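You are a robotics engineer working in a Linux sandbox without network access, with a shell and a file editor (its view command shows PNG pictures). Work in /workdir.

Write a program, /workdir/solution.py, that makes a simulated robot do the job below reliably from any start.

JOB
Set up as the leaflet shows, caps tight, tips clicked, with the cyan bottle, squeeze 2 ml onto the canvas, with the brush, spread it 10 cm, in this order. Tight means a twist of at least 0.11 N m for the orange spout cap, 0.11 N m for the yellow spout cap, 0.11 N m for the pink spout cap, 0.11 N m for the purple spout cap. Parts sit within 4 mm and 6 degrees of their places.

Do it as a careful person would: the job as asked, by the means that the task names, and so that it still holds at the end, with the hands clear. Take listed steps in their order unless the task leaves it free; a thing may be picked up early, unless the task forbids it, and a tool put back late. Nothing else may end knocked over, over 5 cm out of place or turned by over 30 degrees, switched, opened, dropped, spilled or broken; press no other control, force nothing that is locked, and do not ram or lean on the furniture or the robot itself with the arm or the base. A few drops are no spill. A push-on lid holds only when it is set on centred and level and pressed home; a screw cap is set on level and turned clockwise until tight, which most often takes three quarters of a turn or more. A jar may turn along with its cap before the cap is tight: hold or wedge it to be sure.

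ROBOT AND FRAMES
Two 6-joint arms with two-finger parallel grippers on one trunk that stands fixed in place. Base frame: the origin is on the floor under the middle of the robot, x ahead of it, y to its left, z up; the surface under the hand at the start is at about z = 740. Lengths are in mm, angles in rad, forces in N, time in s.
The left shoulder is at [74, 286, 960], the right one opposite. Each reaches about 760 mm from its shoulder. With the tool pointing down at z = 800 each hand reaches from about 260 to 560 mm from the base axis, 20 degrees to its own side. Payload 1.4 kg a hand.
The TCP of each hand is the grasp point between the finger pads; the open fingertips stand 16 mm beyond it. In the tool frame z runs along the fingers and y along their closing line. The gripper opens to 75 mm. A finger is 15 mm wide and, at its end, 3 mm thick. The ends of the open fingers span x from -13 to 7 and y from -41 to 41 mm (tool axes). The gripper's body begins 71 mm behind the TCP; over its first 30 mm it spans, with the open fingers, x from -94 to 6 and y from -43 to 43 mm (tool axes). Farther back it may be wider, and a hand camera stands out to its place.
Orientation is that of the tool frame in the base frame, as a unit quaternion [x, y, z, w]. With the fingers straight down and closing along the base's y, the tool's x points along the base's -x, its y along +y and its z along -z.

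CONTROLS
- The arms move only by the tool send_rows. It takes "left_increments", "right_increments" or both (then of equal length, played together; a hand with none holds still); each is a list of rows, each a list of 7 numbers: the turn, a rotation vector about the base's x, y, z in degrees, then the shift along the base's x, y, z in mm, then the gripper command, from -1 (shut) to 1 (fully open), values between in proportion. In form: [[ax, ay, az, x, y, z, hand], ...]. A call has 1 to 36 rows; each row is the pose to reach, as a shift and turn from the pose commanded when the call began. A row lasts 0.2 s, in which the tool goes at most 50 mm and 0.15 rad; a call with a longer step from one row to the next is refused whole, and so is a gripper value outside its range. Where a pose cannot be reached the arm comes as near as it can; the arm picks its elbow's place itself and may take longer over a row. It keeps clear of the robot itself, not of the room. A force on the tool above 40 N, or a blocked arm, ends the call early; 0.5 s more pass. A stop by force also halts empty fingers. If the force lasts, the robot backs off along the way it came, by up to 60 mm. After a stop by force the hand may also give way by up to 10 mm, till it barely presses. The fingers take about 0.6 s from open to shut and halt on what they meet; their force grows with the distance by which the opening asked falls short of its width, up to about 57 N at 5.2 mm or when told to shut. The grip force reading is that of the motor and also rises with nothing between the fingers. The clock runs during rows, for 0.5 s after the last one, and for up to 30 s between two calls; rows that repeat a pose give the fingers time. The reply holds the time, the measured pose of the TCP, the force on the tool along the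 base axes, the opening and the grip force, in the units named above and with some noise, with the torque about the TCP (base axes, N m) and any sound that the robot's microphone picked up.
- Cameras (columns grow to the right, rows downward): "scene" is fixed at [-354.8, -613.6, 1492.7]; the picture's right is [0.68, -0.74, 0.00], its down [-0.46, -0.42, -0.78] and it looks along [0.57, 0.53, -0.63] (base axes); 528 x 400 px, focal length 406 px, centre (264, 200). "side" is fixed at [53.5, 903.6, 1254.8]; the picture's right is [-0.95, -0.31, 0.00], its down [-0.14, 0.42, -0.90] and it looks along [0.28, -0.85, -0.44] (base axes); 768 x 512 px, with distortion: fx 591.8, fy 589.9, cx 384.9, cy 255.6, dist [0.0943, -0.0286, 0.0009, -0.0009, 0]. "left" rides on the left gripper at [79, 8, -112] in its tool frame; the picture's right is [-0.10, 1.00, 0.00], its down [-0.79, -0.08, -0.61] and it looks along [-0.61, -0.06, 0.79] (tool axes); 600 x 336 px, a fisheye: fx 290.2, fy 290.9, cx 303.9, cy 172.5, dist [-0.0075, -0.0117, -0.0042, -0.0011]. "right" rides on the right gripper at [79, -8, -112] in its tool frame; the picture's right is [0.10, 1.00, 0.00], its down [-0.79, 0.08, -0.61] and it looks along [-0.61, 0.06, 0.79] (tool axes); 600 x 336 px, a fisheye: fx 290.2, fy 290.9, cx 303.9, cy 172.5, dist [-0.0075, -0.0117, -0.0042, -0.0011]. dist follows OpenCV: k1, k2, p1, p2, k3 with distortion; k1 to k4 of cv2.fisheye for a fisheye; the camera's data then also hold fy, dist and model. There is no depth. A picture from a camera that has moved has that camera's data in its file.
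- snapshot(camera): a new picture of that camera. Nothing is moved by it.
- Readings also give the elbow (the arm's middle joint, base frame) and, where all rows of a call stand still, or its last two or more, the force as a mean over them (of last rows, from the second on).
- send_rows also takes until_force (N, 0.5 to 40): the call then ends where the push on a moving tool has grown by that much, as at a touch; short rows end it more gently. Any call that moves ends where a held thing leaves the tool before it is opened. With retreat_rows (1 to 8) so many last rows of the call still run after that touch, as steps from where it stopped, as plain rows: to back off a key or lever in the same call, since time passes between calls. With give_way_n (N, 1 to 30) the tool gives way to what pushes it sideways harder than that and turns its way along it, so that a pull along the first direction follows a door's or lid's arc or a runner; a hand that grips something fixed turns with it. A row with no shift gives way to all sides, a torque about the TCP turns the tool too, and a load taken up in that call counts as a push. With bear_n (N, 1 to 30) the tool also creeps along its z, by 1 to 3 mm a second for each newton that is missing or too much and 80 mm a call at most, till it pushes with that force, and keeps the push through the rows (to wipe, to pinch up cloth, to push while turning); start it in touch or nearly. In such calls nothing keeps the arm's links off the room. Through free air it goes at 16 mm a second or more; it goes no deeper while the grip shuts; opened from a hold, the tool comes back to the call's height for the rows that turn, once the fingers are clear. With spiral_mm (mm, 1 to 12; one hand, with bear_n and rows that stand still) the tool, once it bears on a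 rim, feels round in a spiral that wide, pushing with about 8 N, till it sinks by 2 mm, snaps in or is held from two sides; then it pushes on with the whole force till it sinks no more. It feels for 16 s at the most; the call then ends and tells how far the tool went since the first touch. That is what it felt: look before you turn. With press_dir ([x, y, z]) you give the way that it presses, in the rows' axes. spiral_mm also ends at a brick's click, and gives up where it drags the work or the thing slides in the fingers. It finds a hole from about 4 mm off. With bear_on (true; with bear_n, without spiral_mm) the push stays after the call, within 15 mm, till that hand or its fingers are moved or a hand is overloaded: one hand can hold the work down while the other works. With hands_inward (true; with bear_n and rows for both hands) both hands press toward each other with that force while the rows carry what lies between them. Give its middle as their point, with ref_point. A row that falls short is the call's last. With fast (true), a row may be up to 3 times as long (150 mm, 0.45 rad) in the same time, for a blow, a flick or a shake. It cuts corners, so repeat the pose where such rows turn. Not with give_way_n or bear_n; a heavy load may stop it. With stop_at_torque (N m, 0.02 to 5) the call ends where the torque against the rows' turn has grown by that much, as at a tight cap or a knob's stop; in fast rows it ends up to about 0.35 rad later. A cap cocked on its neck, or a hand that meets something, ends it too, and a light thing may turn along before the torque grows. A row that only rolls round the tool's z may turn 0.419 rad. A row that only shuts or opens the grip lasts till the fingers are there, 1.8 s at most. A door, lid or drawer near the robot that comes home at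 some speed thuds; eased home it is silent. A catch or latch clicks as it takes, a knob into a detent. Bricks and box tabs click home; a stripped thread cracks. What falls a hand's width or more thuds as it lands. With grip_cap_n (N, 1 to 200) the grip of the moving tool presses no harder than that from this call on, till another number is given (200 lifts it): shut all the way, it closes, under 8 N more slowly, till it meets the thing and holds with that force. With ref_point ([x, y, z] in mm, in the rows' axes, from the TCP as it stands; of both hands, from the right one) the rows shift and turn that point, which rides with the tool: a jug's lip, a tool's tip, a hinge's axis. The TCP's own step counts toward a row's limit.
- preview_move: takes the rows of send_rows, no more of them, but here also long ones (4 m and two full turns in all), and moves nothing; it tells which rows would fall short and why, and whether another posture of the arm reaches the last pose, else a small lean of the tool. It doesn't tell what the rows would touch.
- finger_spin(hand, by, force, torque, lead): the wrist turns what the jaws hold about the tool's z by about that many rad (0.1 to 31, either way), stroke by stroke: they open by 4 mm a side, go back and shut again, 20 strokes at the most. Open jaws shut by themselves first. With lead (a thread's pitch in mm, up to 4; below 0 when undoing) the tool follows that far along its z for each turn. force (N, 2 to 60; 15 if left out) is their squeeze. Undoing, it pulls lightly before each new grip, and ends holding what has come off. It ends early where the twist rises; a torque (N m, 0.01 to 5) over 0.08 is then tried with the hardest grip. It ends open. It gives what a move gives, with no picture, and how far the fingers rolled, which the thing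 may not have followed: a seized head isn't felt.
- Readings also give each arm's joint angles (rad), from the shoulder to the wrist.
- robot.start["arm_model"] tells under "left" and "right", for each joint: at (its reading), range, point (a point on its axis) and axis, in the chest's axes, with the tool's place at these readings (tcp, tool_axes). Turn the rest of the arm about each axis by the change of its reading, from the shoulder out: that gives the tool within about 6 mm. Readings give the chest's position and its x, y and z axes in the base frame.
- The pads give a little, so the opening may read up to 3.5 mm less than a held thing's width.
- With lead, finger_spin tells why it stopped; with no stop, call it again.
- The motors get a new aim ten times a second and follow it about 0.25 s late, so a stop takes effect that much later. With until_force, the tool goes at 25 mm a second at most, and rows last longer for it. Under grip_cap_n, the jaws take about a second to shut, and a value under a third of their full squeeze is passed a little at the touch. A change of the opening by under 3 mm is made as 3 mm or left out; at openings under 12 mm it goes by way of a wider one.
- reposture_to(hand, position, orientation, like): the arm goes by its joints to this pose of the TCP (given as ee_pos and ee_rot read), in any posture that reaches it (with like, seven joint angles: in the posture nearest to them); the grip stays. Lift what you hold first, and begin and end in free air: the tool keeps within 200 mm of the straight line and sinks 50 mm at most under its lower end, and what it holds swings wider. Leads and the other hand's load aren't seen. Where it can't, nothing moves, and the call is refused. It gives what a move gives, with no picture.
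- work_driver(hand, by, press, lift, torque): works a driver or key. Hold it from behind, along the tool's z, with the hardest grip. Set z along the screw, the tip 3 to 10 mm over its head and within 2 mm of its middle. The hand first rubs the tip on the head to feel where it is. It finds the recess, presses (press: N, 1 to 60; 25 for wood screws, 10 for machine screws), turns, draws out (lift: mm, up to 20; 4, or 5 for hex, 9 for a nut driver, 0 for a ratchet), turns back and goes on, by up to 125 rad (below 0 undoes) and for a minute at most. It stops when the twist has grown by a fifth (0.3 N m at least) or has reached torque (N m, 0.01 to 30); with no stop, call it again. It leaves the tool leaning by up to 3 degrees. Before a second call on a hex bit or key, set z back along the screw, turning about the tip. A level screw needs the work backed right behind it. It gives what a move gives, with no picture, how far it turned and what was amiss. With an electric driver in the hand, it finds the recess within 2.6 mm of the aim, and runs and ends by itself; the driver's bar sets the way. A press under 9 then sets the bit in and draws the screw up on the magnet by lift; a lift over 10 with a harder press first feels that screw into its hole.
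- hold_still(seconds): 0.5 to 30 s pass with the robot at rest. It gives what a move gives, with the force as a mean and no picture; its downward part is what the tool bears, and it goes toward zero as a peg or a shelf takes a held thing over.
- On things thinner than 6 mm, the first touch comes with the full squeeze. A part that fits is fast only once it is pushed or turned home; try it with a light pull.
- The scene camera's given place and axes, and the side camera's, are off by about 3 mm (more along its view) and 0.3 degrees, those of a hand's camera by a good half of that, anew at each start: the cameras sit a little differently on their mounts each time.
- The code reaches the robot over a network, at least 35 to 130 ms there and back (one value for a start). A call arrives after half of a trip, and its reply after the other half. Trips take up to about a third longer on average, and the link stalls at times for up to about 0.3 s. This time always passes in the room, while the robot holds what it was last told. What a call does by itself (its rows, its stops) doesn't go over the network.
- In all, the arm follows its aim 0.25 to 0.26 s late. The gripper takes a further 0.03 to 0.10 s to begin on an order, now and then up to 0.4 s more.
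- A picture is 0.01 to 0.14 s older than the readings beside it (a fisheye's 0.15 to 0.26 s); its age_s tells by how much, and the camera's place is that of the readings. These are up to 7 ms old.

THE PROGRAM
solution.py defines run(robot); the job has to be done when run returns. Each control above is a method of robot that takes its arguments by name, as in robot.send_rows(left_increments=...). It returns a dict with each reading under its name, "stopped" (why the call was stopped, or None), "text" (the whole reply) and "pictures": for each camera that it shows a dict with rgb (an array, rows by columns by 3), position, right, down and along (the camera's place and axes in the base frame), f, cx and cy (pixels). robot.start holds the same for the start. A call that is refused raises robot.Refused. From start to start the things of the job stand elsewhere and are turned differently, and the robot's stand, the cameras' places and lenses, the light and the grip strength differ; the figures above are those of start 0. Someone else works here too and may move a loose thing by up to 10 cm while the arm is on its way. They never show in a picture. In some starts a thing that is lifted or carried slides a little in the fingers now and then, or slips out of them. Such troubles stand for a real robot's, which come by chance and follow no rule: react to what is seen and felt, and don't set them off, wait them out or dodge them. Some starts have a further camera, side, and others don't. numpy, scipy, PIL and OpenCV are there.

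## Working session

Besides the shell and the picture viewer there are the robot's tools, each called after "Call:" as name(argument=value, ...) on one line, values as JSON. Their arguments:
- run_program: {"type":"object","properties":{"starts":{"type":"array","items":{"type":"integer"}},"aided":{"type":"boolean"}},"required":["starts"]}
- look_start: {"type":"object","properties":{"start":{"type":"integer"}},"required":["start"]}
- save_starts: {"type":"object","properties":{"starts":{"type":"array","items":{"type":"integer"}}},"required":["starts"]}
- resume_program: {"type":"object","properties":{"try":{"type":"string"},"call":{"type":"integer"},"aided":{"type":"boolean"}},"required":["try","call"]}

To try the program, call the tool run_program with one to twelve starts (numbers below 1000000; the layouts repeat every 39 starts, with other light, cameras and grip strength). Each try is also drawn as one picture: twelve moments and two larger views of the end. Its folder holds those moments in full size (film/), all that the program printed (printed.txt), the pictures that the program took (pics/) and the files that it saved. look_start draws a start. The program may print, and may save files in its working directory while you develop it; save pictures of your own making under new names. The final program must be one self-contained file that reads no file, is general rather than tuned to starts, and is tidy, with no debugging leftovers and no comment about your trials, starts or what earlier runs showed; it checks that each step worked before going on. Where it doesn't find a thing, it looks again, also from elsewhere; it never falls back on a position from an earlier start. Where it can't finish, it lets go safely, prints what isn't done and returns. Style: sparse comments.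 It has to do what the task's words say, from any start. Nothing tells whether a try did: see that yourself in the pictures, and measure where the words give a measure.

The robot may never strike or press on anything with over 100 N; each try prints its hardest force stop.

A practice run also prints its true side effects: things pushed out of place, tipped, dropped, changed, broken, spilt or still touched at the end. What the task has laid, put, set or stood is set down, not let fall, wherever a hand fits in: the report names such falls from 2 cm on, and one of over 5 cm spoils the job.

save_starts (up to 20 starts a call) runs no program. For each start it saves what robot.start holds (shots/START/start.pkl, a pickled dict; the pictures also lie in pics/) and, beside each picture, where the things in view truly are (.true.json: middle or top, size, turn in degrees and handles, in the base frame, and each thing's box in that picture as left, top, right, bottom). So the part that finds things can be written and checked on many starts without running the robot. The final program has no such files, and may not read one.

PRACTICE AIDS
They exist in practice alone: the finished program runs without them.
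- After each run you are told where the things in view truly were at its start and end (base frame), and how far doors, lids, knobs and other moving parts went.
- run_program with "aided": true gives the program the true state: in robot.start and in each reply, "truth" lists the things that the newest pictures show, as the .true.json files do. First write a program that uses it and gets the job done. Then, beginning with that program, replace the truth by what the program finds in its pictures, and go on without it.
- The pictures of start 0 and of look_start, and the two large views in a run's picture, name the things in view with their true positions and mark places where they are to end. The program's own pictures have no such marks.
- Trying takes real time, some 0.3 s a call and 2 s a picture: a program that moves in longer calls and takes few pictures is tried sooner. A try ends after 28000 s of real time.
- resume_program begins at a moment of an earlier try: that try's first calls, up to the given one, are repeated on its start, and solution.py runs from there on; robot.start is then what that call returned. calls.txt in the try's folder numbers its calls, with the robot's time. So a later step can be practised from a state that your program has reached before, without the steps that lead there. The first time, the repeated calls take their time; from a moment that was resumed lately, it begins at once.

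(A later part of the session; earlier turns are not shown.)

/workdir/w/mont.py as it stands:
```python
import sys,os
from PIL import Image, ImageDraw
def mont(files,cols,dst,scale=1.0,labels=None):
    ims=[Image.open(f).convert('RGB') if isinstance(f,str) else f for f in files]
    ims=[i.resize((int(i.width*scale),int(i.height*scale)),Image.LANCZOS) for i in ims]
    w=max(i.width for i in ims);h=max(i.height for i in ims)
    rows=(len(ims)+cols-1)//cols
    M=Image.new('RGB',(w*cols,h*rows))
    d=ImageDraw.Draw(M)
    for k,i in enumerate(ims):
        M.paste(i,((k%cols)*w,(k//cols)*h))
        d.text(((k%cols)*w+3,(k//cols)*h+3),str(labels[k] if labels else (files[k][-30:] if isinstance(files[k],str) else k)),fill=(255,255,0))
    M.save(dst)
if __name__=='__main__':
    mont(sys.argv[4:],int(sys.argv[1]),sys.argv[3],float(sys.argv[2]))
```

```bash
cd /workdir/runs; for s in 0 1 6; do echo == $s; sed -n '/TIP/,$p' 022_start$s/log.txt | grep -vE "tray |view |gauge|viewpoints" | cut -c1-230; done
```

```text
== 0
[30 t84 c45] TIP pink tip right 16.00
[31 t89 c45]   sent r lag [ 1.  1.  5. -6. -1. -6.] miss [-0.6 -0.5 -1.2] gap 27.00 gf 0.00 F [-1.3, -0.2, 1.5] T [0.0, -0.03, -0.01]  
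[32 t89 c45] refit pink tip 1.00 46.00 [ 0.49  1.22  0.01  0.   -0.    0.  ] [0.75 0.76]
[33 t93 c45]   sent r lag [-2. -2. -2.  3.  2. -4.] miss [ 0.6 -0.   0.7] gap 27.00 gf 0.00 F [0.0, -1.3, -0.2] T [0.01, -0.02, 0.0]  
[33 t93 c45] settle [ 0.62 -0.01  0.68  2.42  0.89  0.95]
[34 t94 c45]   sent r lag [-4.  3.  2. -4.  2. -4.] miss [-0.5 -0.8 -1.3] gap 27.00 gf 0.00 F [0.8, 0.1, 0.7] T [-0.02, 0.06, -0.02]  
[34 t94 c45] at grasp [-0.41 -0.68  0.85]
[35 t96 c45]   sent r lag [-3.  5. -1. -1.  3. -5.] miss [-0.4 -0.4 -1.1] gap 11.50 gf 56.40 F [0.23, 0.3, 0.71] T [0.03, 0.02, 0.0] {'grip_cap_n': 200.0} 
[36 t97 c45]   sent r lag [-4. -5. -7.  7.  3. -6.] miss [1.8 0.8 1.7] gap 11.50 gf 57.10 F [0.9, 1.0, -1.9] T [0.0, -0.01, -0.02]  
[37 t100 c45]   sent r lag [-4.  2.  5. -4.  1. -8.] miss [-0.9 -1.2 -1.5] gap 11.50 gf 56.90 F [-0.5, 0.4, 1.7] T [0.03, 0.03, -0.02]  
[38 t105 c46]   sent l lag [-3. 14. -6.  1. -6.  8.] miss [-0.9 -2.  -3.9] gap 10.10 gf 0.00 F [-0.1, 0.2, 0.3] T [0.04, 0.03, 0.01]  
[40 t105 c46] measured pink tip 1.00 22.00 [-0.55 -0.48 35.01] lean 0.14
[41 t109 c46]   sent r lag [ 0. -4. -0.  1.  3. -4.] miss [0.2 0.6 0.5] gap 11.50 gf 57.00 F [-0.1, 1.0, -0.2] T [0.02, 0.01, 0.02]  
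[41 t109 c46] settle [ 0.22  0.57  0.5   3.92 -1.36  3.26]
[43 t109 c46] measured pink tip 1.00 21.00 [-0.67 -1.54 16.15] lean 0.32
[44 t113 c46]   sent r lag [ -1.  13.   6. -27.   7.  -7.] miss [ 0.9  1.1 -5.7] gap 11.50 gf 57.20 F [0.3, 1.1, 5.1] T [-0.03, 0.02, 0.04]  
[44 t113 c46] entered 0 [-0.95 -1.07  4.16]
[44 t113 c46] entered [-0.95 -1.07  4.16 -0.49  0.23 -0.16] gap 11.50
[46 t113 c46]    TRUTH pink spout cap [241.0, -282.0, 760.0] [740.0, 780.0] 0
[46 t113 c46]    TRUTH pink spout tip [241.0, -282.0, 785.0] [775.0, 794.0] 1
[47 t116 c47]   sent r lag [ -3.  18.  11. -69.  25.  -6.] miss [-0.2 -0.4 -3.1] gap 11.50 gf 56.70 F [-0.14, 0.48, 8.33] T [0.01, 0.0, 0.0]  
[47 t116 c47] pressing 6 [ 0.14  0.42  2.36 -0.13  0.02 -0.07] gap 11.50
[49 t116 c47]    TRUTH pink spout cap [241.0, -282.0, 760.0] [740.0, 780.0] 0
[49 t116 c47]    TRUTH pink spout tip [241.0, -282.0, 784.0] [774.0, 793.0] 1
[50 t118 c47]   sent r lag [ -3.  14.  13. -95.  38.  -5.] miss [-0.1 -0.6  0.1] gap 11.50 gf 57.20 F [0.01, -0.52, 7.34] T [-0.12, 0.1, 0.03]  
[50 t118 c47]   TEXT ['heard: snap']
[50 t118 c47] pressing 10 [ 0.03  0.62 -1.31 -0.08  0.19 -0.04] gap 11.50
[52 t118 c47]    TRUTH pink spout cap [241.0, -282.0, 760.0] [740.0, 780.0] 0
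[52 t118 c47]    TRUTH pink spout tip [241.0, -282.0, 781.0] [771.0, 790.0] 1
[53 t120 c47]   sent r lag [  -2.   24.   12. -124.   49.   -3.] miss [-0.4 -1.2  0.9] gap 11.50 gf 57.20 F [-1.0, -1.02, 12.79] T [-0.06, 0.04, 0.01]  
[53 t120 c47] pressing 14 [ 0.28  1.2  -2.63  0.29 -0.03  0.  ] gap 11.50
[55 t120 c47]    TRUTH pink spout cap [241.0, -282.0, 760.0] [740.0, 780.0] 0
[55 t120 c47]    TRUTH pink spout tip [241.0, -282.0, 779.0] [770.0, 789.0] 1
[56 t123 c47]   sent r lag [   3.   34.   14. -159.   63.    0.] miss [-0.4 -0.5  0.9] gap 11.50 gf 57.20 F [0.36, 1.08, 17.09] T [-0.06, 0.02, -0.01]  
[56 t123 c47] pressing 18 [ 0.33  0.49 -3.14  0.42 -0.09 -0.11] gap 11.50
[58 t123 c47]    TRUTH pink spout cap [241.0, -282.0, 760.0] [740.0, 780.0] 0
[58 t123 c47]    TRUTH pink spout tip [241.0, -282.0, 779.0] [770.0, 789.0] 1
[59 t125 c47]   sent r lag [   1.   44.   16. -195.   78.    0.] miss [-0.4 -0.9  0.8] gap 11.50 gf 56.80 F [-0.35, 0.11, 21.82] T [-0.08, 0.05, 0.03]  
[59 t125 c47] pressing 22 [ 0.31  0.88 -3.55  0.48 -0.18 -0.  ] gap 11.50
[61 t125 c47]    TRUTH pink spout cap [241.0, -282.0, 760.0] [740.0, 780.0] 0
[61 t125 c47]    TRUTH pink spout tip [241.0, -282.0, 779.0] [770.0, 789.0] 1
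[62 t128 c47]   sent r lag [  -3.   50.   21. -233.   94.   -4.] miss [-0.6 -1.7  0.8] gap 11.50 gf 57.30 F [0.14, -0.5, 24.11] T [-0.08, 0.08, 0.01]  
[62 t128 c47] pressing 26 [ 0.5   1.67 -4.04  0.37 -0.23  0.01] gap 11.50
[64 t128 c47]    TRUTH pink spout cap [241.0, -282.0, 760.0] [740.0, 780.0] 0
[64 t128 c47]    TRUTH pink spout tip [241.0, -282.0, 779.0] [769.0, 789.0] 0
[65 t130 c47]   sent r lag [  -4.   59.   24. -270.  111.   -3.] miss [-0.7 -1.6  0.7] gap 11.50 gf 56.80 F [-0.97, -0.75, 28.96] T [-0.08, 0.08, 0.05]  
[65 t130 c47] pressing 30 [ 0.61  1.57 -4.43  0.28 -0.27  0.13] gap 11.50
[67 t130 c47]    TRUTH pink spout cap [241.0, -282.0, 760.0] [740.0, 780.0] 0
[67 t130 c47]    TRUTH pink spout tip [241.0, -282.0, 779.0] [769.0, 789.0] 0
[68 t133 c47]   sent r lag [  -3.   70.   30. -327.  132.   -4.] miss [-0.8 -1.7  0.5] gap 11.50 gf 56.80 F [-0.2, 0.56, 35.85] T [-0.13, 0.04, 0.07]  
[68 t133 c47] pressing 36 [ 0.7   1.67 -5.04  0.37 -0.23  0.01] gap 11.50
[70 t133 c47]    TRUTH pink spout cap [241.0, -282.0, 760.0] [740.0, 780.0] 0
[70 t133 c47]    TRUTH pink spout tip [241.0, -282.0, 779.0] [769.0, 788.0] 0
[71 t134 c47]   sent r lag [-4. -5. -4. -6.  9. -3.] miss [ 2.7  1.7 -0.3] gap 11.50 gf 57.20 F [-1.4, -1.1, -0.5] T [0.01, -0.03, 0.04]  
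[72 t136 c47]   sent r lag [ -1.  -4. -11.  13.   7.  -2.] miss [1.3 1.4 2.2] gap 11.50 gf 56.60 F [-0.5, -0.2, -1.3] T [0.0, 0.02, -0.01]  
[72 t136 c47] lifted [-1.32 -1.46 22.84 -0.33 -0.04  0.11] gap 11.50
[74 t136 c48]    TRUTH pink spout cap [241.0, -282.0, 784.0] [764.0, 804.0] 0
[74 t136 c48]    TRUTH pink spout tip [241.0, -283.0, 803.0] [794.0, 813.0] 0
== 1
[26 t50 c40] TIP orange tip right 8.00
[27 t83 c40]   sent r lag [ 3.  6.  6. -9. -7. -4.] miss [-0.6 -0.1 -3.3] gap 27.10 gf 0.10 F [0.1, 0.4, 0.1] T [0.01, 0.01, -0.03]  
[28 t83 c41] refit orange tip 1.00 47.00 [ 0.   -0.8  -0.01 -0.   -0.    0.  ] [0.5  0.65]
[29 t87 c41]   sent r lag [-1. -0. -4.  4.  1.  4.] miss [0.2 0.1 0.8] gap 27.10 gf 0.00 F [-2.3, -1.1, 0.7] T [0.02, -0.01, 0.0]  
[29 t87 c41] settle [ 0.3   0.15  0.81  0.59  0.22 -4.44]
[30 t89 c41]   sent r lag [-1. 10. -4.  2.  2.  2.] miss [-0.8 -0.1 -2.9] gap 27.10 gf 0.00 F [0.4, 0.2, 1.4] T [-0.03, 0.07, 0.02]  
[30 t89 c41] at grasp [-0.58 -0.11 -0.7 ]
[31 t90 c41]   sent r lag [ 0.  9. -3. -1.  1.  3.] miss [-0.5  0.2 -3.1] gap 11.80 gf 57.90 F [-1.08, -0.22, 1.07] T [0.01, 0.06, -0.02] {'grip_cap_n': 200.0} 
[32 t91 c41]   sent r lag [-0. -5. -7. 11.  2.  5.] miss [0.5 0.4 3. ] gap 11.80 gf 58.50 F [0.2, -0.1, -1.6] T [0.0, -0.05, 0.02]  
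[33 t96 c41]   sent r lag [ 3.  9.  2. -5.  6.  5.] miss [-1.7  1.3 -4.1] gap 11.80 gf 58.00 F [0.5, 0.0, 0.7] T [-0.04, 0.03, 0.04]  
[34 t101 c41]   sent l lag [-2. 10.  1. -6. -4. -1.] miss [-0.8 -1.1 -2.8] gap 10.10 gf 0.10 F [0.0, 1.1, 0.5] T [0.03, 0.01, 0.0]  
[36 t101 c41] measured orange tip 0.91 26.00 [ 1.87 -3.16 36.21] lean 0.33
[37 t105 c41]   sent r lag [-2.  0. -2.  3.  2. -2.] miss [ 0.3 -0.3  0.2] gap 11.80 gf 58.30 F [0.1, 0.6, -1.3] T [0.03, -0.01, 0.01]  
[37 t105 c41] settle [ 0.32 -0.28  0.24  1.53  1.38  1.75]
[39 t105 c42] measured orange tip 0.90 25.00 [-0.3   0.2  16.05] lean 0.11
[40 t109 c42]   sent r lag [  0.  17.   5. -18.   2.   1.] miss [-0.5  0.3 -7.8] gap 11.80 gf 57.80 F [0.0, 0.2, 4.5] T [0.0, -0.05, -0.02]  
[40 t109 c42] entered 0 [ 0.42 -0.39  6.3 ]
[40 t109 c42] entered [ 0.42 -0.39  6.3   0.03 -0.15  0.  ] gap 11.80
[42 t109 c42]    TRUTH orange spout cap [346.0, -111.0, 760.0] [740.0, 780.0] 0
[42 t109 c42]    TRUTH orange spout tip [346.0, -111.0, 786.0] [777.0, 796.0] 1
[43 t111 c42]   sent r lag [ -2.  51.  15. -81.  10.   0.] miss [-0.4 -0.9  0.3] gap 11.80 gf 57.90 F [0.09, 0.3, 12.99] T [0.04, 0.01, 0.02]  
[43 t111 c42]   TEXT ['heard: snap']
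[43 t111 c42] pressing 12 [ 0.39  0.85 -1.77  0.21 -0.33  0.  ] gap 11.80
[45 t111 c42]    TRUTH orange spout cap [346.0, -111.0, 760.0] [740.0, 780.0] 0
[45 t111 c42]    TRUTH orange spout tip [346.0, -111.0, 779.0] [770.0, 789.0] 1
[46 t113 c42]   sent r lag [-0.  3. -5.  4. -1.  1.] miss [ 0.4  0.2 -0.3] gap 11.80 gf 58.40 F [-2.4, -2.1, -1.4] T [0.03, -0.08, 0.01]  
[47 t114 c42]   sent r lag [-1. -7. -7. 11.  2.  0.] miss [0.7 0.5 3.8] gap 11.80 gf 57.60 F [0.1, 0.5, -0.5] T [0.0, -0.01, -0.03]  
[47 t114 c42] tug [-0.73 -0.56  3.16 -0.18  0.14  0.03] gap 11.80
[49 t114 c42]    TRUTH orange spout cap [345.0, -112.0, 763.0] [743.0, 783.0] 0
[49 t114 c42]    TRUTH orange spout tip [345.0, -112.0, 782.0] [773.0, 792.0] 1
[50 t115 c42]   sent r lag [-2.  4. -1.  0. -0. -0.] miss [-0.1 -0.8 -1.7] gap 11.80 gf 57.40 F [-1.5, -1.8, 1.6] T [-0.03, 0.05, 0.02]  
[51 t117 c42]   sent r lag [  -1.   81.   35. -144.   15.    2.] miss [-1.3 -1.4  0.2] gap 11.80 gf 57.70 F [-0.62, -0.25, 19.62] T [0.0, 0.01, 0.0]  
[51 t117 c42] pressing 20 [ 1.26  1.33 -2.69  0.31 -0.28 -0.  ] gap 11.80
[53 t117 c42]    TRUTH orange spout cap [347.0, -111.0, 760.0] [740.0, 780.0] 0
[53 t117 c42]    TRUTH orange spout tip [347.0, -111.0, 779.0] [770.0, 789.0] 1
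[54 t119 c42]   sent r lag [ 2.  3. -2.  2.  2.  3.] miss [-0.9  0.8 -0.7] gap 11.80 gf 58.20 F [3.9, 3.0, -0.5] T [-0.01, 0.04, -0.06]  
[55 t120 c42]   sent r lag [-1. -8. -7.  8.  1.  0.] miss [1.4 0.9 3.9] gap 11.80 gf 57.80 F [-1.1, 0.2, -1.7] T [0.0, 0.0, 0.03]  
[55 t120 c42] tug [-1.43 -0.94  3.16 -0.25  0.35  0.02] gap 11.80
[57 t120 c42]    TRUTH orange spout cap [345.0, -112.0, 763.0] [743.0, 783.0] 0
[57 t120 c42]    TRUTH orange spout tip [345.0, -112.0, 782.0] [773.0, 792.0] 1
[58 t122 c42]   sent r lag [-1.  7. -3.  1. -0.  2.] miss [ 0.1 -0.3 -2. ] gap 11.80 gf 58.40 F [4.7, 2.7, -1.0] T [-0.04, 0.08, 0.0]  
[59 t124 c42]   sent r lag [   0.  119.   42. -198.   19.    3.] miss [-1.1 -1.3 -0. ] gap 11.80 gf 57.50 F [-0.11, 0.53, 27.73] T [0.0, 0.0, 0.01]  
[59 t124 c42] pressing 28 [ 1.06  1.24 -3.47  0.59 -0.43 -0.12] gap 11.80
[61 t124 c43]    TRUTH orange spout cap [347.0, -111.0, 760.0] [740.0, 780.0] 0
[61 t124 c43]    TRUTH orange spout tip [347.0, -111.0, 779.0] [769.0, 789.0] 1
[62 t126 c43]   sent r lag [ 0.  5. -7.  1.  1.  1.] miss [ 0.9  1.1 -1. ] gap 11.80 gf 57.90 F [-0.7, -0.7, -1.1] T [-0.02, -0.02, -0.01]  
[63 t127 c43]   sent r lag [ 0. -6. -6.  9.  0.  2.] miss [0.4 0.6 3.2] gap 11.80 gf 57.80 F [0.2, 0.1, -0.4] T [0.01, 0.0, 0.01]  
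[63 t127 c43] tug [-0.44 -0.67  3.77 -0.07  0.17  0.03] gap 11.80
[65 t127 c43]    TRUTH orange spout cap [346.0, -112.0, 764.0] [743.0, 784.0] 0
[65 t127 c43]    TRUTH orange spout tip [346.0, -112.0, 783.0] [773.0, 792.0] 1
[66 t128 c43]   sent r lag [ 1.  4. -0. -3. -0.  2.] miss [-0.3  0.1 -2. ] gap 11.80 gf 57.80 F [0.5, -0.1, 0.8] T [-0.01, 0.01, -0.01]  
[67 t130 c43]   sent r lag [  -0.  138.   57. -264.   25.    4.] miss [1.3 0.  3.6] gap 11.80 gf 58.10 F [-0.23, 0.21, 34.84] T [0.05, -0.03, 0.0]  
[67 t130 c43] pressing 36 [-1.4  -0.07 -8.11  0.09  0.37 -0.1 ] gap 11.80
[69 t130 c43]    TRUTH orange spout cap [347.0, -111.0, 760.0] [740.0, 780.0] 0
[69 t130 c43]    TRUTH orange spout tip [347.0, -111.0, 779.0] [769.0, 789.0] 1
[70 t132 c43]   sent r lag [ 0.  2. -2. -3.  0.  3.] miss [ 0.6  0.9 -1. ] gap 11.80 gf 57.90 F [0.0, -0.2, -1.5] T [0.04, 0.01, -0.01]  
[71 t133 c43]   sent r lag [  0.  -8. -10.  12.  -1.   3.] miss [1.5 1.2 4.7] gap 11.80 gf 58.10 F [0.0, -0.5, -0.7] T [0.01, -0.03, 0.01]  
[71 t133 c43] tug [-1.52 -1.23  2.26 -0.13  0.39  0.13] gap 11.80
[73 t133 c43]    TRUTH orange spout cap [345.0, -113.0, 762.0] [742.0, 782.0] 0
[73 t133 c43]    TRUTH orange spout tip [345.0, -112.0, 781.0] [772.0, 791.0] 1
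[74 t135 c43]   sent r lag [-1.  2. -1.  0. -1.  3.] miss [-0.1 -0.3 -1. ] gap 11.80 gf 58.00 F [-0.2, -0.6, 0.8] T [-0.01, 0.06, 0.04]  
[75 t136 c43]   sent r lag [-1.  3. -2. -0.  1.  2.] miss [ 0.2 -0.  -1.1] gap 11.80 gf 58.10 F [0.23, 0.35, 0.56] T [0.0, 0.03, 0.02]  
[76 t138 c43]   sent r lag [ 2. -8. -3.  9.  1.  5.] miss [-0.5  0.8  3.5] gap 11.80 gf 57.70 F [3.7, 2.5, -1.2] T [0.04, -0.02, 0.01]  
[76 t138 c43] lifted [ 0.56 -0.76 21.39 -0.06  0.17  0.13] gap 11.80
[78 t138 c43]    TRUTH orange spout cap [347.0, -111.0, 781.0] [761.0, 801.0] 0
[78 t138 c43]    TRUTH orange spout tip [347.0, -111.0, 800.0] [791.0, 810.0] 1
== 6
[30 t84 c53] TIP orange tip right 0.00
[31 t88 c53]   sent r lag [  1.  10.   4. -10. -10.  -3.] miss [-1.6 -0.5 -3.6] gap 26.60 gf 0.00 F [-0.6, 0.1, 0.3] T [0.03, 0.03, -0.02]  
[32 t88 c53] refit orange tip 1.00 48.00 [-1.52 -2.73  0.03 -0.    0.   -0.  ] [0.78 0.78]
[33 t92 c53]   sent r lag [ 1. -1. -3. -0. -1.  4.] miss [ 1.2 -0.7  0.5] gap 26.60 gf 0.00 F [-0.2, 0.9, -1.6] T [0.0, -0.01, -0.02]  
[33 t92 c53] settle [ 1.21 -0.73  0.52 -3.2  -2.07 -3.33]
[34 t93 c53]   sent r lag [  1.   5.   3. -12.  -2.   6.] miss [ 0.   0.2 -2.5] gap 26.60 gf 0.10 F [-2.4, 2.3, 0.3] T [-0.03, -0.03, 0.01]  
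[34 t93 c53] at grasp [ 0.1   0.16 -0.29]
[35 t94 c53]   sent r lag [ 1.  5.  2. -6. -1.  2.] miss [-0.8  0.7 -2.1] gap 11.80 gf 52.60 F [0.06, 0.24, 2.39] T [-0.08, -0.02, 0.02] {'grip_cap_n': 200.0} 
[36 t96 c53]   sent r lag [-0. -8. -4.  4. -1. -1.] miss [ 0.6 -1.   2.4] gap 11.80 gf 52.80 F [0.2, 0.3, -2.0] T [-0.02, -0.03, 0.03]  
[37 t102 c53]   sent r lag [-0. 10. -5.  0. -2. -1.] miss [ 0.1 -0.8 -2.7] gap 11.80 gf 52.80 F [-1.4, -0.4, -0.1] T [0.02, 0.0, 0.03]  
[38 t107 c53]   sent l lag [-0. 10. -4.  1. -9.  5.] miss [-1.1 -0.8 -3.1] gap 10.00 gf 0.00 F [-5.2, 4.8, 1.0] T [-0.04, 0.02, -0.01]  
[40 t107 c54] measured orange tip 1.00 25.00 [ 0.31  0.16 39.26] lean 0.23
[41 t111 c54]   sent r lag [-3. -2. -2. -1.  2.  1.] miss [ 0.9 -0.5  0.8] gap 11.80 gf 53.00 F [-0.4, -0.3, -1.0] T [-0.02, -0.04, -0.01]  
[41 t111 c54] settle [ 0.96 -0.52  0.78  3.14 -3.35 -1.43]
[43 t111 c54] measured orange tip 1.00 15.00 [-1.14  0.26 15.76] lean 0.17
[44 t115 c54]   sent r lag [ -4.  17.   4. -18.   3.  -0.] miss [-0.7 -0.9 -7.7] gap 11.80 gf 52.20 F [-1.6, -0.2, 5.0] T [0.02, -0.03, 0.06]  
[44 t115 c54] entered 0 [0.65 0.91 6.22]
[44 t115 c54] entered [ 0.65  0.91  6.22 -0.05 -0.35  0.08] gap 11.80
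[46 t115 c54]    TRUTH orange spout cap [399.0, -238.0, 760.0] [740.0, 780.0] 0
[46 t115 c54]    TRUTH orange spout tip [398.0, -238.0, 786.0] [776.0, 796.0] 1
[47 t116 c54]   sent r lag [  2.  14.   1. -12.   1.   2.] miss [-0.8  0.9 -5.7] gap 11.80 gf 53.00 F [-0.46, 0.24, 7.41] T [0.02, -0.03, -0.02] {'press_dir': [0, 0, -1], 'bear_n': 12} 
[47 t116 c54] {'bear_n': 12} [ 0.37 -0.89  4.52  0.07 -0.29 -0.13] gap 11.80
[49 t116 c54]    TRUTH orange spout cap [399.0, -238.0, 760.0] [740.0, 780.0] 0
[49 t116 c54]    TRUTH orange spout tip [398.0, -238.0, 784.0] [774.0, 794.0] 1
[50 t120 c54]   sent r lag [  1.   4.   3. -23.   0.   1.] miss [ 2.4  0.8 -3.5] gap 11.80 gf 52.70 F [-1.44, -0.52, 10.96] T [-0.03, 0.04, 0.01] {'press_dir': [0, 0, -1], 'bear_n': 20, 'spiral_mm': 2} stopped in row 3 (right hand
[50 t120 c54]   TEXT ['the right tool went since the first touch: [-3.3, -0.7, -2.6]', 'heard: snap', 'stopped in row 3 (right hand): it sank and bears again, or is held from two sides; the commanded pose is now the measured one']
[50 t120 c54] {'bear_n': 20, 'spiral_mm': 2} [-3.12 -0.21  2.47 -0.11  0.73 -0.01] gap 11.80
[52 t120 c55]    TRUTH orange spout cap [396.0, -239.0, 762.0] [742.0, 782.0] 0
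[52 t120 c55]    TRUTH orange spout tip [396.0, -239.0, 781.0] [772.0, 791.0] 1
[53 t138 c55]   sent r lag [  4.  14. -20.  26.  -3.   1.] miss [-1.7  0.6 -0.6] gap 11.80 gf 52.80 F [-0.42, 0.09, 10.2] T [-0.04, 0.1, 0.07] {'press_dir': [0, 0, -1], 'bear_n': 30, 'spiral_mm': 3} 
[53 t138 c55]   TEXT ['the right tool went since the first touch: [-0.2, -0.2, -0.2]']
[53 t138 c55] {'bear_n': 30, 'spiral_mm': 3} [ 0.24 -0.32 -0.67  0.39 -0.98 -0.24] gap 11.80
[55 t138 c55]    TRUTH orange spout cap [400.0, -238.0, 760.0] [740.0, 780.0] 0
[55 t138 c55]    TRUTH orange spout tip [400.0, -238.0, 779.0] [769.0, 789.0] 2
[56 t138 c55] lifted [ 0.8  -0.09 -0.27  0.46 -1.13 -0.05] gap 11.80
[58 t138 c55]    TRUTH orange spout cap [395.0, -239.0, 795.0] [775.0, 816.0] 1
[58 t138 c55]    TRUTH orange spout tip [395.0, -239.0, 815.0] [805.0, 824.0] 1
```

```bash
cd /workdir/runs; for s in 27 15 35; do echo == $s; sed -n '/\] cyan [0-9]/,$p' 022_start$s/log.txt | grep -vE "tray |view |gauge|viewpoints" | cut -c1-230; ls 022_start$s/v; done
```

```text
== 27
[26 t48 c49] cyan 9.38 66.00 50.00 [ 479.74 -291.04  870.  ]
[27 t83 c49]   sent r lag [ 1.  6.  2. -3.  1.  1.] miss [-1.   0.7 -1.7] gap 55.70 gf 0.00 F [0.4, -0.2, 1.5] T [0.01, 0.0, -0.01]  
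[28 t83 c49] refit cyan bottle 0.91 68.00 [-0.29 -1.06  0.11  0.   -0.   -0.  ] [0.81 1.21]
[29 t89 c49]   sent r lag [ 0. -4.  0.  2. -5. -3.] miss [ 0.5 -0.5  0.6] gap 55.70 gf 0.10 F [-0.8, 1.0, 1.0] T [0.02, 0.02, 0.0]  
[29 t89 c49] settle [ 0.58 -0.54  0.6  -5.43 -3.74 -1.02]
[30 t91 c49]   sent r lag [ 2.  3. -5. -1. -5.  3.] miss [ 1.5  0.  -0.4] gap 55.70 gf 0.10 F [-2.9, -0.6, 3.3] T [0.05, 0.06, 0.08]  
[30 t91 c49] at grasp [-0.2  -2.08  0.8 ]
[31 t92 c49]   sent r lag [ 2.  2. -0. -5. -2.  2.] miss [ 0.4  0.5 -0.3] gap 44.40 gf 8.40 F [-1.19, 0.22, 0.67] T [0.0, -0.08, -0.03] {'grip_cap_n': 5.0} 
[32 t94 c49]   sent r lag [ -0. -14. -10. -11.  14.  -5.] miss [ 3.5 -0.   5.2] gap 44.40 gf 8.80 F [0.7, -1.0, 0.1] T [-0.08, 0.07, -0.02]  
[33 t99 c49]   sent r lag [ -0.  -2.  -9.  -4.  -3. -11.] miss [ 48.8 -31.3  72.9] gap 44.40 gf 8.20 F [-5.2, -0.9, -2.2] T [0.07, 0.03, 0.02]  
[34 t104 c49]   sent r lag [  2.  -2.   3.   1. -28.  -5.] miss [-0.2  0.5 -0.6] gap 44.40 gf 8.70 F [-0.6, -0.5, -0.9] T [0.02, 0.02, 0.0]  
[35 t110 c50]   sent l lag [-2.  7.  1. -1. -3.  5.] miss [-1.5 -0.7 -3.7] gap 10.10 gf 0.10 F [-0.7, 0.2, -0.4] T [0.03, -0.02, 0.05]  
[36 t110 c50] inverted gap 44.40
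[38 t112 c50]   sent r lag [  2.  -3.   2.   2. -28.  -5.] miss [-0.1  0.5 -0.3] gap 44.40 gf 8.60 F [-0.22, 0.05, -0.96] T [0.03, 0.01, 0.02] {'grip_cap_n': 8} 
[39 t112 c50] F8 T1 gap 44.40
[40 t114 c50]   sent r lag [  2.  -4.   3.  -1. -27.  -6.] miss [-0.1  0.5 -0.3] gap 44.40 gf 8.40 F [-0.03, 0.22, -1.1] T [0.02, 0.03, -0.01] {'grip_cap_n': 12} 
[41 t114 c50] F12 T1 gap 44.40
[42 t115 c50]   sent r lag [  2.  -7.  -0.   1. -29.  -4.] miss [0.5 0.7 1.7] gap 44.40 gf 16.10 F [-0.7, -0.76, -1.31] T [0.03, -0.04, 0.0] {'grip_cap_n': 16} 
[43 t115 c50] F16 T1 gap 44.40
[44 t117 c50]   sent r lag [  2.  -8.   2.  -2. -28.  -5.] miss [0.4 1.  1.7] gap 44.40 gf 21.30 F [-0.05, 0.33, -1.7] T [0.04, 0.0, 0.02] {'grip_cap_n': 22} 
[45 t117 c50] F22 T1 gap 44.40
[46 t119 c50]   sent r lag [  2.  -8.   1.  -5. -29.  -8.] miss [0.8 0.8 1.6] gap 44.20 gf 31.20 F [-1.75, -1.46, -0.9] T [-0.01, -0.02, -0.02] {'grip_cap_n': 30} 
[47 t119 c50] F30 T1 gap 44.20
[48 t120 c50]   sent r lag [  1.  -9.   4.  -6. -27. -10.] miss [0.3 0.3 1.1] gap 44.40 gf 7.00 F [-1.04, -1.13, -1.12] T [0.04, 0.0, 0.02] {'grip_cap_n': 5} 
[49 t120 c50] relaxed gap 44.40
[51 t126 c50]   sent r lag [ -4. -14.   2. -17.   7.   1.] miss [-14.5  68.1 -44.1] gap 44.40 gf 6.40 F [2.6, 0.0, -0.8] T [-0.01, 0.0, 0.03]  
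[52 t131 c50]   sent r lag [ -2.   4.  -4. -17.  21.   1.] miss [-0.3  0.8 -0.9] gap 44.40 gf 6.50 F [0.8, -0.9, -0.6] T [-0.02, 0.04, -0.04]  
[53 t134 c50]   sent r lag [-1. -8. -5. -7. 15. -4.] miss [0.4 0.5 1.6] gap 44.40 gf 6.30 F [0.0, -0.3, -1.1] T [-0.04, -0.02, 0.01]  
[53 t134 c50] settle [ 0.49  0.45  1.67  3.81 -5.56  5.23]
[54 t136 c51]   sent r lag [-0. 14.  0.  5. -7. -3.] miss [-0.3  0.2 -2.8] gap 44.40 gf 6.50 F [-0.8, -1.1, 3.5] T [-0.01, 0.03, -0.03]  
[55 t138 c51]   sent r lag [-0. 16.  1.  3. -8. -2.] miss [-0.5  0.2 -3.3] gap 54.50 gf 0.10 F [-0.33, -0.4, 0.81] T [0.01, 0.04, -0.03]  
[56 t140 c51]   sent r lag [ -6.  -7.  -4.   8.  11. -11.] miss [ 1.5 -1.3  3.6] gap 54.50 gf 0.10 F [0.0, 0.7, -1.6] T [-0.03, 0.01, -0.02]  
[57 t145 c51]   sent r lag [ 1. -2. -8.  8. -7.  1.] miss [-0.3 -0.7  2.3] gap 54.50 gf 0.10 F [-0.5, -0.3, -1.5] T [0.03, 0.0, 0.0]  
[58 t148 c51]   sent r lag [-2.  4. -1. -4.  5.  3.] miss [ 1.2 -0.3 -0.9] gap 7.00 gf 0.00 F [-0.7, 0.9, 0.7] T [0.0, 0.02, -0.04]  
[59 t148 c51] seek purple tip None
[59 t148 c51] SAVED end call 59
001.jpg
002.jpg
003.jpg
004.jpg
005.jpg
006.jpg
007.jpg
008.jpg
009.jpg
010.jpg
011.jpg
012.jpg
013.jpg
014.jpg
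015.jpg
016.jpg
017.jpg
018.jpg
019.jpg
020.jpg
021.jpg
022.jpg
== 15
[26 t49 c41] cyan 9.21 66.00 50.00 [ 439.55 -219.73  870.  ]
[27 t85 c41]   sent r lag [-1. -1.  2. -3. -3. -6.] miss [-0.3 -0.5  0.4] gap 55.80 gf 0.00 F [0.1, 0.1, 0.6] T [0.02, 0.02, 0.0]  
[28 t85 c42] refit cyan bottle 1.00 67.00 [ 2.2   0.53 -0.    0.   -0.01 -0.  ] [0.78 1.18]
[29 t92 c42]   sent r lag [ 3. -0. -2.  4.  1.  4.] miss [0.9 0.9 0.2] gap 55.80 gf 0.00 F [0.7, 1.4, -0.3] T [0.03, 0.03, -0.02]  
[29 t92 c42] settle [ 0.89  0.89  0.16  1.72 -2.51  1.53]
[30 t94 c42]   sent r lag [ -5.   1.   7. -11.  12.  -8.] miss [-1.6 -0.4 -2.2] gap 55.80 gf 0.00 F [0.2, 1.2, 0.6] T [-0.01, 0.02, 0.0]  
[30 t94 c42] at grasp [-2.57  2.1  -0.79]
[31 t95 c42]   sent r lag [-0.  1.  2. -6. -0. -7.] miss [-0.4 -0.6 -0.1] gap 44.50 gf 8.20 F [0.35, 0.9, 0.74] T [0.09, 0.03, 0.01] {'grip_cap_n': 5.0} 
[32 t97 c42]   sent r lag [ -4. -16.  -7.  -9. -20.  -6.] miss [ 2.5 -2.3  5.1] gap 44.50 gf 8.10 F [-0.7, -0.2, -2.2] T [0.0, -0.04, -0.05]  
[33 t102 c42]   sent r lag [ -7.  -2. -11.  12.  11.  -9.] miss [ 70.4 100.3  80. ] gap 44.50 gf 8.20 F [-3.9, -0.3, -2.7] T [-0.08, -0.05, 0.02]  
[34 t108 c42]   sent r lag [ 0. -1.  4.  2. 29. -1.] miss [ 0.1 -0.2 -0.4] gap 44.50 gf 8.20 F [-1.8, 0.4, -0.7] T [0.01, 0.03, 0.01]  
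[35 t113 c42]   sent l lag [-1. 11. -6.  0. -3.  9.] miss [ 0.3 -0.8 -3.2] gap 10.10 gf 0.10 F [-0.4, 0.2, 0.9] T [0.02, -0.01, 0.01]  
[36 t113 c42] inverted gap 44.50
[38 t115 c42]   sent r lag [-0. -3.  3. 12. 30. -4.] miss [-0.4 -0.3  1.4] gap 44.50 gf 15.40 F [0.94, -0.7, -1.42] T [-0.07, 0.01, 0.02] {'grip_cap_n': 18} 
[39 t115 c42] F18 T1 gap 44.50
[40 t116 c42]   sent r lag [  0.  -1.  -1.  19.  30. -10.] miss [-0.5 -0.3  1.4] gap 44.50 gf 15.70 F [0.11, -0.4, -1.37] T [-0.03, -0.02, 0.0] {'grip_cap_n': 18} 
[41 t116 c43] F18 T1 gap 44.50
[42 t120 c43]   sent r lag [  0.  -1.  -2.  19.  30. -10.] miss [-0.5 -0.3  1.5] gap 44.50 gf 15.60 F [0.31, -0.43, -1.15] T [-0.02, -0.01, 0.02] {'grip_cap_n': 18} 
[43 t120 c43] F18 T3 gap 44.50
[44 t122 c43]   sent r lag [-0. -9.  3. 14. 28. -4.] miss [-0.7 -0.3  3.1] gap 44.50 gf 5.80 F [0.23, -0.37, -1.52] T [-0.04, 0.02, -0.01] {'grip_cap_n': 5} 
[45 t122 c43] relaxed gap 44.50
[47 t128 c43]   sent r lag [  2. -11.   7. -10.  -2.  -1.] miss [ -26.4 -109.8  -51.5] gap 44.50 gf 6.00 F [0.4, 0.1, -2.5] T [0.06, -0.03, -0.01]  
[48 t133 c43]   sent r lag [ -3.  -8.  -4.   2. -19.   2.] miss [-1.  -1.9  1.8] gap 44.50 gf 5.80 F [-0.2, 0.3, -1.0] T [0.04, 0.07, -0.05]  
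[49 t137 c43]   sent r lag [ -3.  -3.  -5.  -8. -20.  -9.] miss [ 0.2 -2.2  1.6] gap 44.50 gf 5.70 F [2.3, 0.1, -2.9] T [0.03, 0.04, 0.0]  
[49 t137 c43] settle [ 0.21 -2.2   1.59 -9.43  2.24 -3.58]
[50 t139 c43]   sent r lag [-3. 15.  5. -2. 31.  0.] miss [-1.9  2.3 -6.5] gap 44.50 gf 5.70 F [-1.0, 0.5, 4.7] T [-0.02, 0.05, 0.02]  
[51 t140 c43]   sent r lag [-2.  9.  5. -7.  9.  0.] miss [-1.   0.3 -1.9] gap 54.20 gf 0.00 F [-0.4, -0.16, 2.05] T [-0.05, 0.01, 0.0]  
[52 t142 c43]   sent r lag [ 1.  0. -7.  1. -8.  1.] miss [ 2.4 -0.7  1.9] gap 54.20 gf 0.00 F [-1.5, -1.1, 0.2] T [0.01, 0.0, 0.01]  
[53 t147 c43]   sent r lag [ 1. -3. -8.  4.  4.  0.] miss [0.6 0.3 2.8] gap 54.20 gf 0.00 F [-0.1, 0.5, -0.5] T [-0.05, 0.02, -0.01]  
[54 t151 c43]   sent r lag [ 7. -0.  3. -1. -4.  8.] miss [-1.   1.5 -0.9] gap 11.30 gf 0.00 F [6.4, 2.7, 1.2] T [-0.11, 0.05, 0.0]  
[55 t151 c43] SAVED end call 55
001.jpg
002.jpg
003.jpg
004.jpg
005.jpg
006.jpg
007.jpg
008.jpg
009.jpg
010.jpg
011.jpg
012.jpg
013.jpg
014.jpg
015.jpg
016.jpg
017.jpg
018.jpg
019.jpg
020.jpg
== 35
[26 t49 c37] cyan 9.58 66.00 50.00 [ 471.63 -357.19  870.  ]
[27 t85 c37]   sent r lag [  1.  14.   8. -22.  -3.  -0.] miss [-1.1 -0.3 -5. ] gap 55.70 gf 0.10 F [-0.1, 0.3, 0.8] T [-0.01, 0.02, 0.01]  
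[28 t85 c37] refit cyan bottle 1.00 49.00 [ 0.5   0.68  0.1  -0.01  0.    0.  ] [0.98 1.01]
[29 t89 c37]   sent r lag [ 2.  2. -1. -2. -3.  1.] miss [0.4 0.8 0. ] gap 55.70 gf 0.10 F [-0.1, 0.0, 0.0] T [-0.03, -0.01, 0.02]  
[29 t89 c37] settle [ 0.43  0.82  0.09 -1.07 -2.39 -0.19]
[30 t91 c37]   sent r lag [ -3.   7.  -1. -13.   3.  -4.] miss [ 1.  -1.4 -1.3] gap 55.70 gf 0.00 F [-1.1, 0.2, 0.2] T [0.03, 0.04, 0.01]  
[30 t91 c37] at grasp [-1.1   0.14 -0.06]
[31 t93 c37]   sent r lag [-3.  5. -3. -5.  3. -4.] miss [ 0.8 -1.6 -0.9] gap 44.20 gf 8.00 F [-0.33, 0.07, 0.14] T [-0.03, -0.03, -0.02] {'grip_cap_n': 5.0} 
[32 t94 c37]   sent r lag [ -4. -17.  -2. -33.  -7.  -4.] miss [ 3.1 -2.3  7. ] gap 44.20 gf 8.30 F [-0.1, -0.8, -5.7] T [0.05, -0.07, 0.03]  
[33 t102 c37]   sent r lag [  3.  -1.  -4.   9. -25.  -5.] miss [1.3 1.1 0.5] gap 44.20 gf 7.80 F [-1.5, -1.2, -1.0] T [0.08, -0.04, -0.03]  
[34 t107 c37]   sent l lag [  5.   6.   8.  -7. -10.   3.] miss [ 0.   1.6 -4.7] gap 9.90 gf 0.10 F [5.7, -3.4, 0.3] T [0.1, 0.03, -0.09]  
[35 t107 c37] inverted gap 44.20
[37 t109 c38]   sent r lag [  3.  -1.  -6.  15. -23.   2.] miss [0.7 0.9 0.9] gap 44.00 gf 14.50 F [0.35, -0.09, -1.34] T [0.02, 0.02, 0.0] {'grip_cap_n': 14} 
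[38 t110 c38]   sent r lag [  3.  -0. -13.  21. -25.   8.] miss [1.2 0.9 2.5] gap 44.20 gf 5.70 F [0.04, -0.15, -1.48] T [0.01, 0.02, -0.02] {'grip_cap_n': 5} 
[39 t110 c38] F14 T1 gap 44.20
[40 t112 c38]   sent r lag [  3.  -5.  -7.  14. -25.   7.] miss [0.8 0.9 2.9] gap 44.00 gf 15.10 F [-0.51, -0.29, -1.48] T [0.04, -0.02, 0.03] {'grip_cap_n': 14} 
[41 t113 c38]   sent r lag [  3.  -4. -16.  28. -19.  12.] miss [0.8 1.  4.2] gap 44.20 gf 6.10 F [1.15, 0.67, -2.09] T [-0.01, -0.05, -0.03] {'grip_cap_n': 5} 
[42 t113 c38] F14 T1 gap 44.20
[43 t115 c38]   sent r lag [  3. -10.   6.  -6. -24.  -6.] miss [0.5 0.8 1.3] gap 44.00 gf 24.50 F [-0.43, -0.45, -1.41] T [0.01, 0.01, 0.02] {'grip_cap_n': 25} 
[44 t116 c38]   sent r lag [  3.  -4. -15.  24. -19.  16.] miss [0.6 1.1 3.5] gap 44.20 gf 6.10 F [2.94, 1.04, -1.84] T [0.02, 0.01, -0.01] {'grip_cap_n': 5} 
[45 t116 c38] F25 T1 gap 44.20
[46 t118 c38]   sent r lag [  4.  -7.  -6.  11. -22.   0.] miss [1.  1.2 3. ] gap 44.00 gf 24.00 F [-1.06, -0.84, -1.44] T [0.01, 0.01, 0.03] {'grip_cap_n': 25} 
[47 t119 c38]   sent r lag [  3. -11.  10.  -9. -21. -12.] miss [0.2 0.8 0.5] gap 44.20 gf 6.50 F [-1.65, -0.85, -1.21] T [-0.02, 0.0, -0.02] {'grip_cap_n': 5} 
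[48 t119 c38] F25 T1 gap 44.20
[49 t120 c38]   sent r lag [  3. -11.  10.  -9. -21. -12.] miss [0.2 0.8 0.5] gap 44.20 gf 5.90 F [-1.26, -0.45, -0.87] T [0.02, -0.02, -0.03] {'grip_cap_n': 5} 
[50 t120 c38] relaxed gap 44.20
[52 t125 c38]   sent l lag [ 1. -5.  5.  3.  7.  2.] miss [-2.4  0.8 -0. ] gap 9.90 gf 0.10 F [1.4, -0.2, 0.3] T [0.01, -0.06, 0.02]  
[53 t133 c38]   sent r lag [  2.  -3.  -6. -10. -14.   9.] miss [-0.4  0.1 -0.5] gap 44.20 gf 6.10 F [1.0, -0.6, -0.7] T [0.01, 0.05, -0.05]  
[54 t136 c38]   sent r lag [  0.  -3.  -7. -19.  -8.  -1.] miss [ 1.7 -0.   0.8] gap 44.20 gf 6.10 F [-2.4, -0.1, 0.1] T [-0.01, 0.01, 0.01]  
[54 t136 c38] settle [ 1.75 -0.04  0.88 -0.1  -5.99  0.35]
[55 t138 c38]   sent r lag [ 1. 16.  2. 10.  3.  7.] miss [-1.5  0.1 -3.9] gap 44.20 gf 5.60 F [-1.9, 0.0, 2.1] T [-0.04, -0.05, -0.01]  
[56 t139 c38]   sent r lag [ 1. 16.  5. -1.  4. -1.] miss [-1.  -0.3 -3.4] gap 54.10 gf 0.00 F [-1.76, -0.27, 1.72] T [0.0, -0.02, -0.02]  
[57 t141 c38]   sent r lag [  2. -11.   3.   6.  -1.  -1.] miss [-0.8  0.3  3. ] gap 54.10 gf 0.10 F [1.5, -0.7, -0.7] T [0.02, -0.01, 0.05]  
[58 t146 c38]   sent r lag [-2. -3. -8.  5.  5. -5.] miss [-0.2  0.   2.8] gap 54.10 gf 0.10 F [0.4, -0.1, -0.2] T [-0.01, 0.0, -0.02]  
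[59 t146 c39] seek purple tip None
[59 t146 c39] SAVED end call 59
001.jpg
002.jpg
003.jpg
004.jpg
005.jpg
006.jpg
007.jpg
008.jpg
009.jpg
010.jpg
011.jpg
012.jpg
013.jpg
014.jpg
015.jpg
016.jpg
017.jpg
018.jpg
019.jpg
020.jpg
021.jpg
```

```bash
cd /workdir/runs; grep -h -o "heard: [a-z ,]*" 0*/log.txt | sort | uniq -c; grep -n "heard" 021*/log.txt | cut -c1-200; for s in 1 5 27; do echo == $s; sed -n '/plan [a-z]* tip/,$p' 021_start$s/log.txt | grep -E "entered|pressed|measured|heard" | head -12| cut -c1-200; done; cd ../w; python mont.py 3 0.62 a.png ../runs/022_start27/v/0{13,14,15,16,17,18,19,20,22}.jpg
```

```text
      3 heard: snap
== 1
[114 t301 c41] measured pink tip 0.94 43.00 [ 1.23  0.09 40.57] lean 0.38
[117 t305 c41] measured pink tip 0.92 43.00 [ 1.58  0.96 20.68] lean 0.42
[118 t309 c41] entered 0 [ 4.07  2.41 12.18]
[122 t313 c42] measured pink tip 0.88 42.00 [ 1.    0.18 17.99] lean 0.13
[123 t319 c42] entered 1.80 [0.44 0.37 3.63]
[124 t322 c42] pressed 14 [ 3.39  2.17  2.73  1.05 -1.45  0.06]
[125 t326 c42] pressed 22 [ 3.53  2.99  3.21  1.01 -1.13 -0.06]
[126 t329 c42]   sent r lag [ -3.  -6. -19.  89.  -6.  -3.] miss [-8.4 -9.1 -3.9] gap 11.80 gf 58.10 F [-6.2, -5.2, 2.2] T [0.02, 0.08, -0.01]  stopped in row 10 (right hand): the arm was blocked; the
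[126 t329 c42]   TEXT ['stops so far: 1', 'stopped in row 10 (right hand): the arm was blocked; the commanded pose is now the measured one']
[126 t329 c42] pressed 28 [ 8.33  9.05  3.75  2.26 -2.87  0.33]
[130 t333 c42] measured pink tip 0.67 29.00 [-4.26  1.45  7.84] lean 2.82
[133 t337 c43] measured pink tip 0.90 35.00 [-11.26  -9.07   7.35] lean 3.40
== 5
[130 t340 c56] measured purple tip 0.94 40.00 [ 3.37  3.85 41.13] lean 0.94
[133 t344 c56] measured purple tip 0.94 38.00 [-0.19  0.56 20.07] lean 0.32
[134 t348 c56] entered 0 [ 2.14  0.51 10.69]
[138 t352 c57] measured purple tip 0.97 39.00 [ 0.5  -0.7  19.74] lean 0.37
[139 t358 c57] entered 1.80 [1.18 0.26 2.91]
[140 t361 c57] pressed 14 [ 2.07  1.55  2.44  0.56 -0.89 -0.03]
[141 t365 c57] pressed 22 [ 3.86  0.25  2.75  0.51 -0.62 -0.03]
[142 t369 c57] pressed 28 [ 4.35  0.84  2.26  0.74 -1.35  0.03]
[146 t373 c58] measured purple tip 0.96 39.00 [ 0.51  1.2  18.71] lean 0.56
[147 t379 c58] entered 3.00 [ 3.76  0.93 10.54]
[151 t383 c58] measured purple tip 0.95 39.00 [ 2.25  0.51 19.72] lean 0.43
[154 t387 c59] measured purple tip 0.92 40.00 [ 1.3   0.72 20.03] lean 0.37
== 27
[104 t287 c55] measured orange tip 0.82 37.00 [ 6.96 -3.64 43.96] lean 0.24
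[107 t291 c55] measured orange tip 0.82 38.00 [ 0.55  0.05 23.46] lean 0.28
[108 t295 c55] entered 0 [ 4.59 -0.56 11.08]
[112 t299 c55] measured orange tip 0.80 38.00 [-0.54 -0.89 21.41] lean 0.15
[113 t305 c55] entered 1.80 [ 5.6  -1.39 11.12]
[117 t309 c56] measured orange tip 0.80 36.00 [ 0.12 -0.34 21.36] lean 0.34
[118 t314 c56] entered 3.00 [ 5.46 -1.36 11.15]
[122 t318 c56] measured orange tip 0.79 37.00 [-0.03  0.76 19.03] lean 0.17
[123 t324 c56] entered 4.00 [ 4.67 -1.62 10.58]
```

View /workdir/w/a.png

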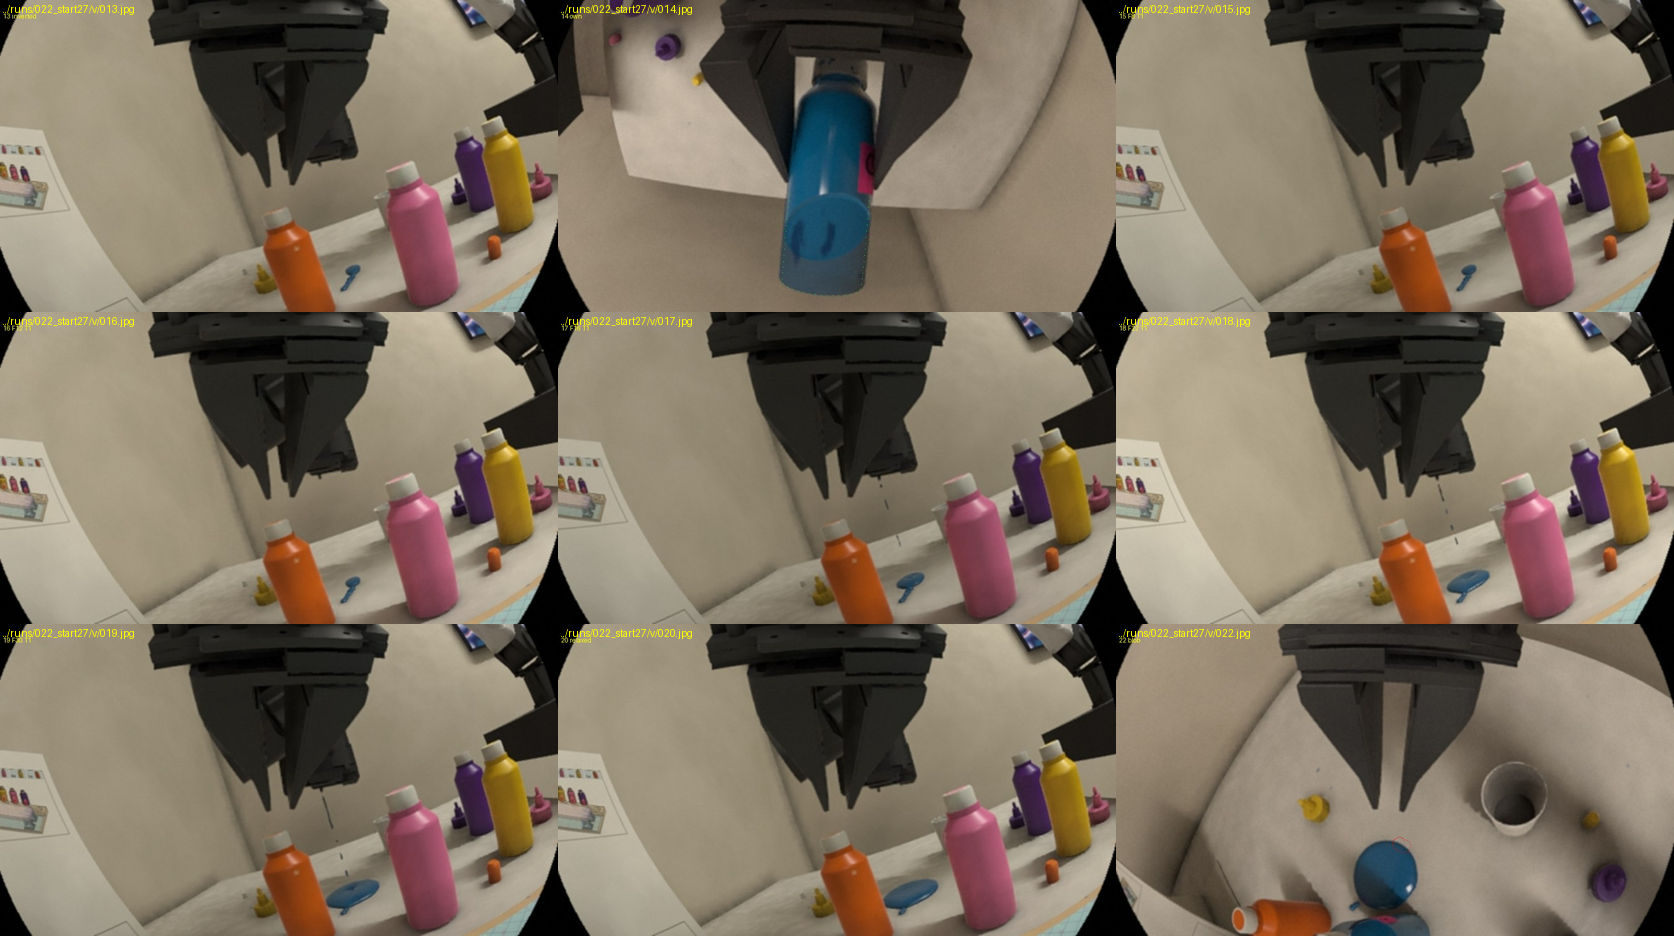

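```bash
cd /workdir/w; python mont.py 3 0.62 a.png ../runs/022_start15/v/0{13,15,16,17,18,20}.jpg ../runs/022_start35/v/0{13,15,16,17,18,21}.jpg
```

```text
(no output)
```

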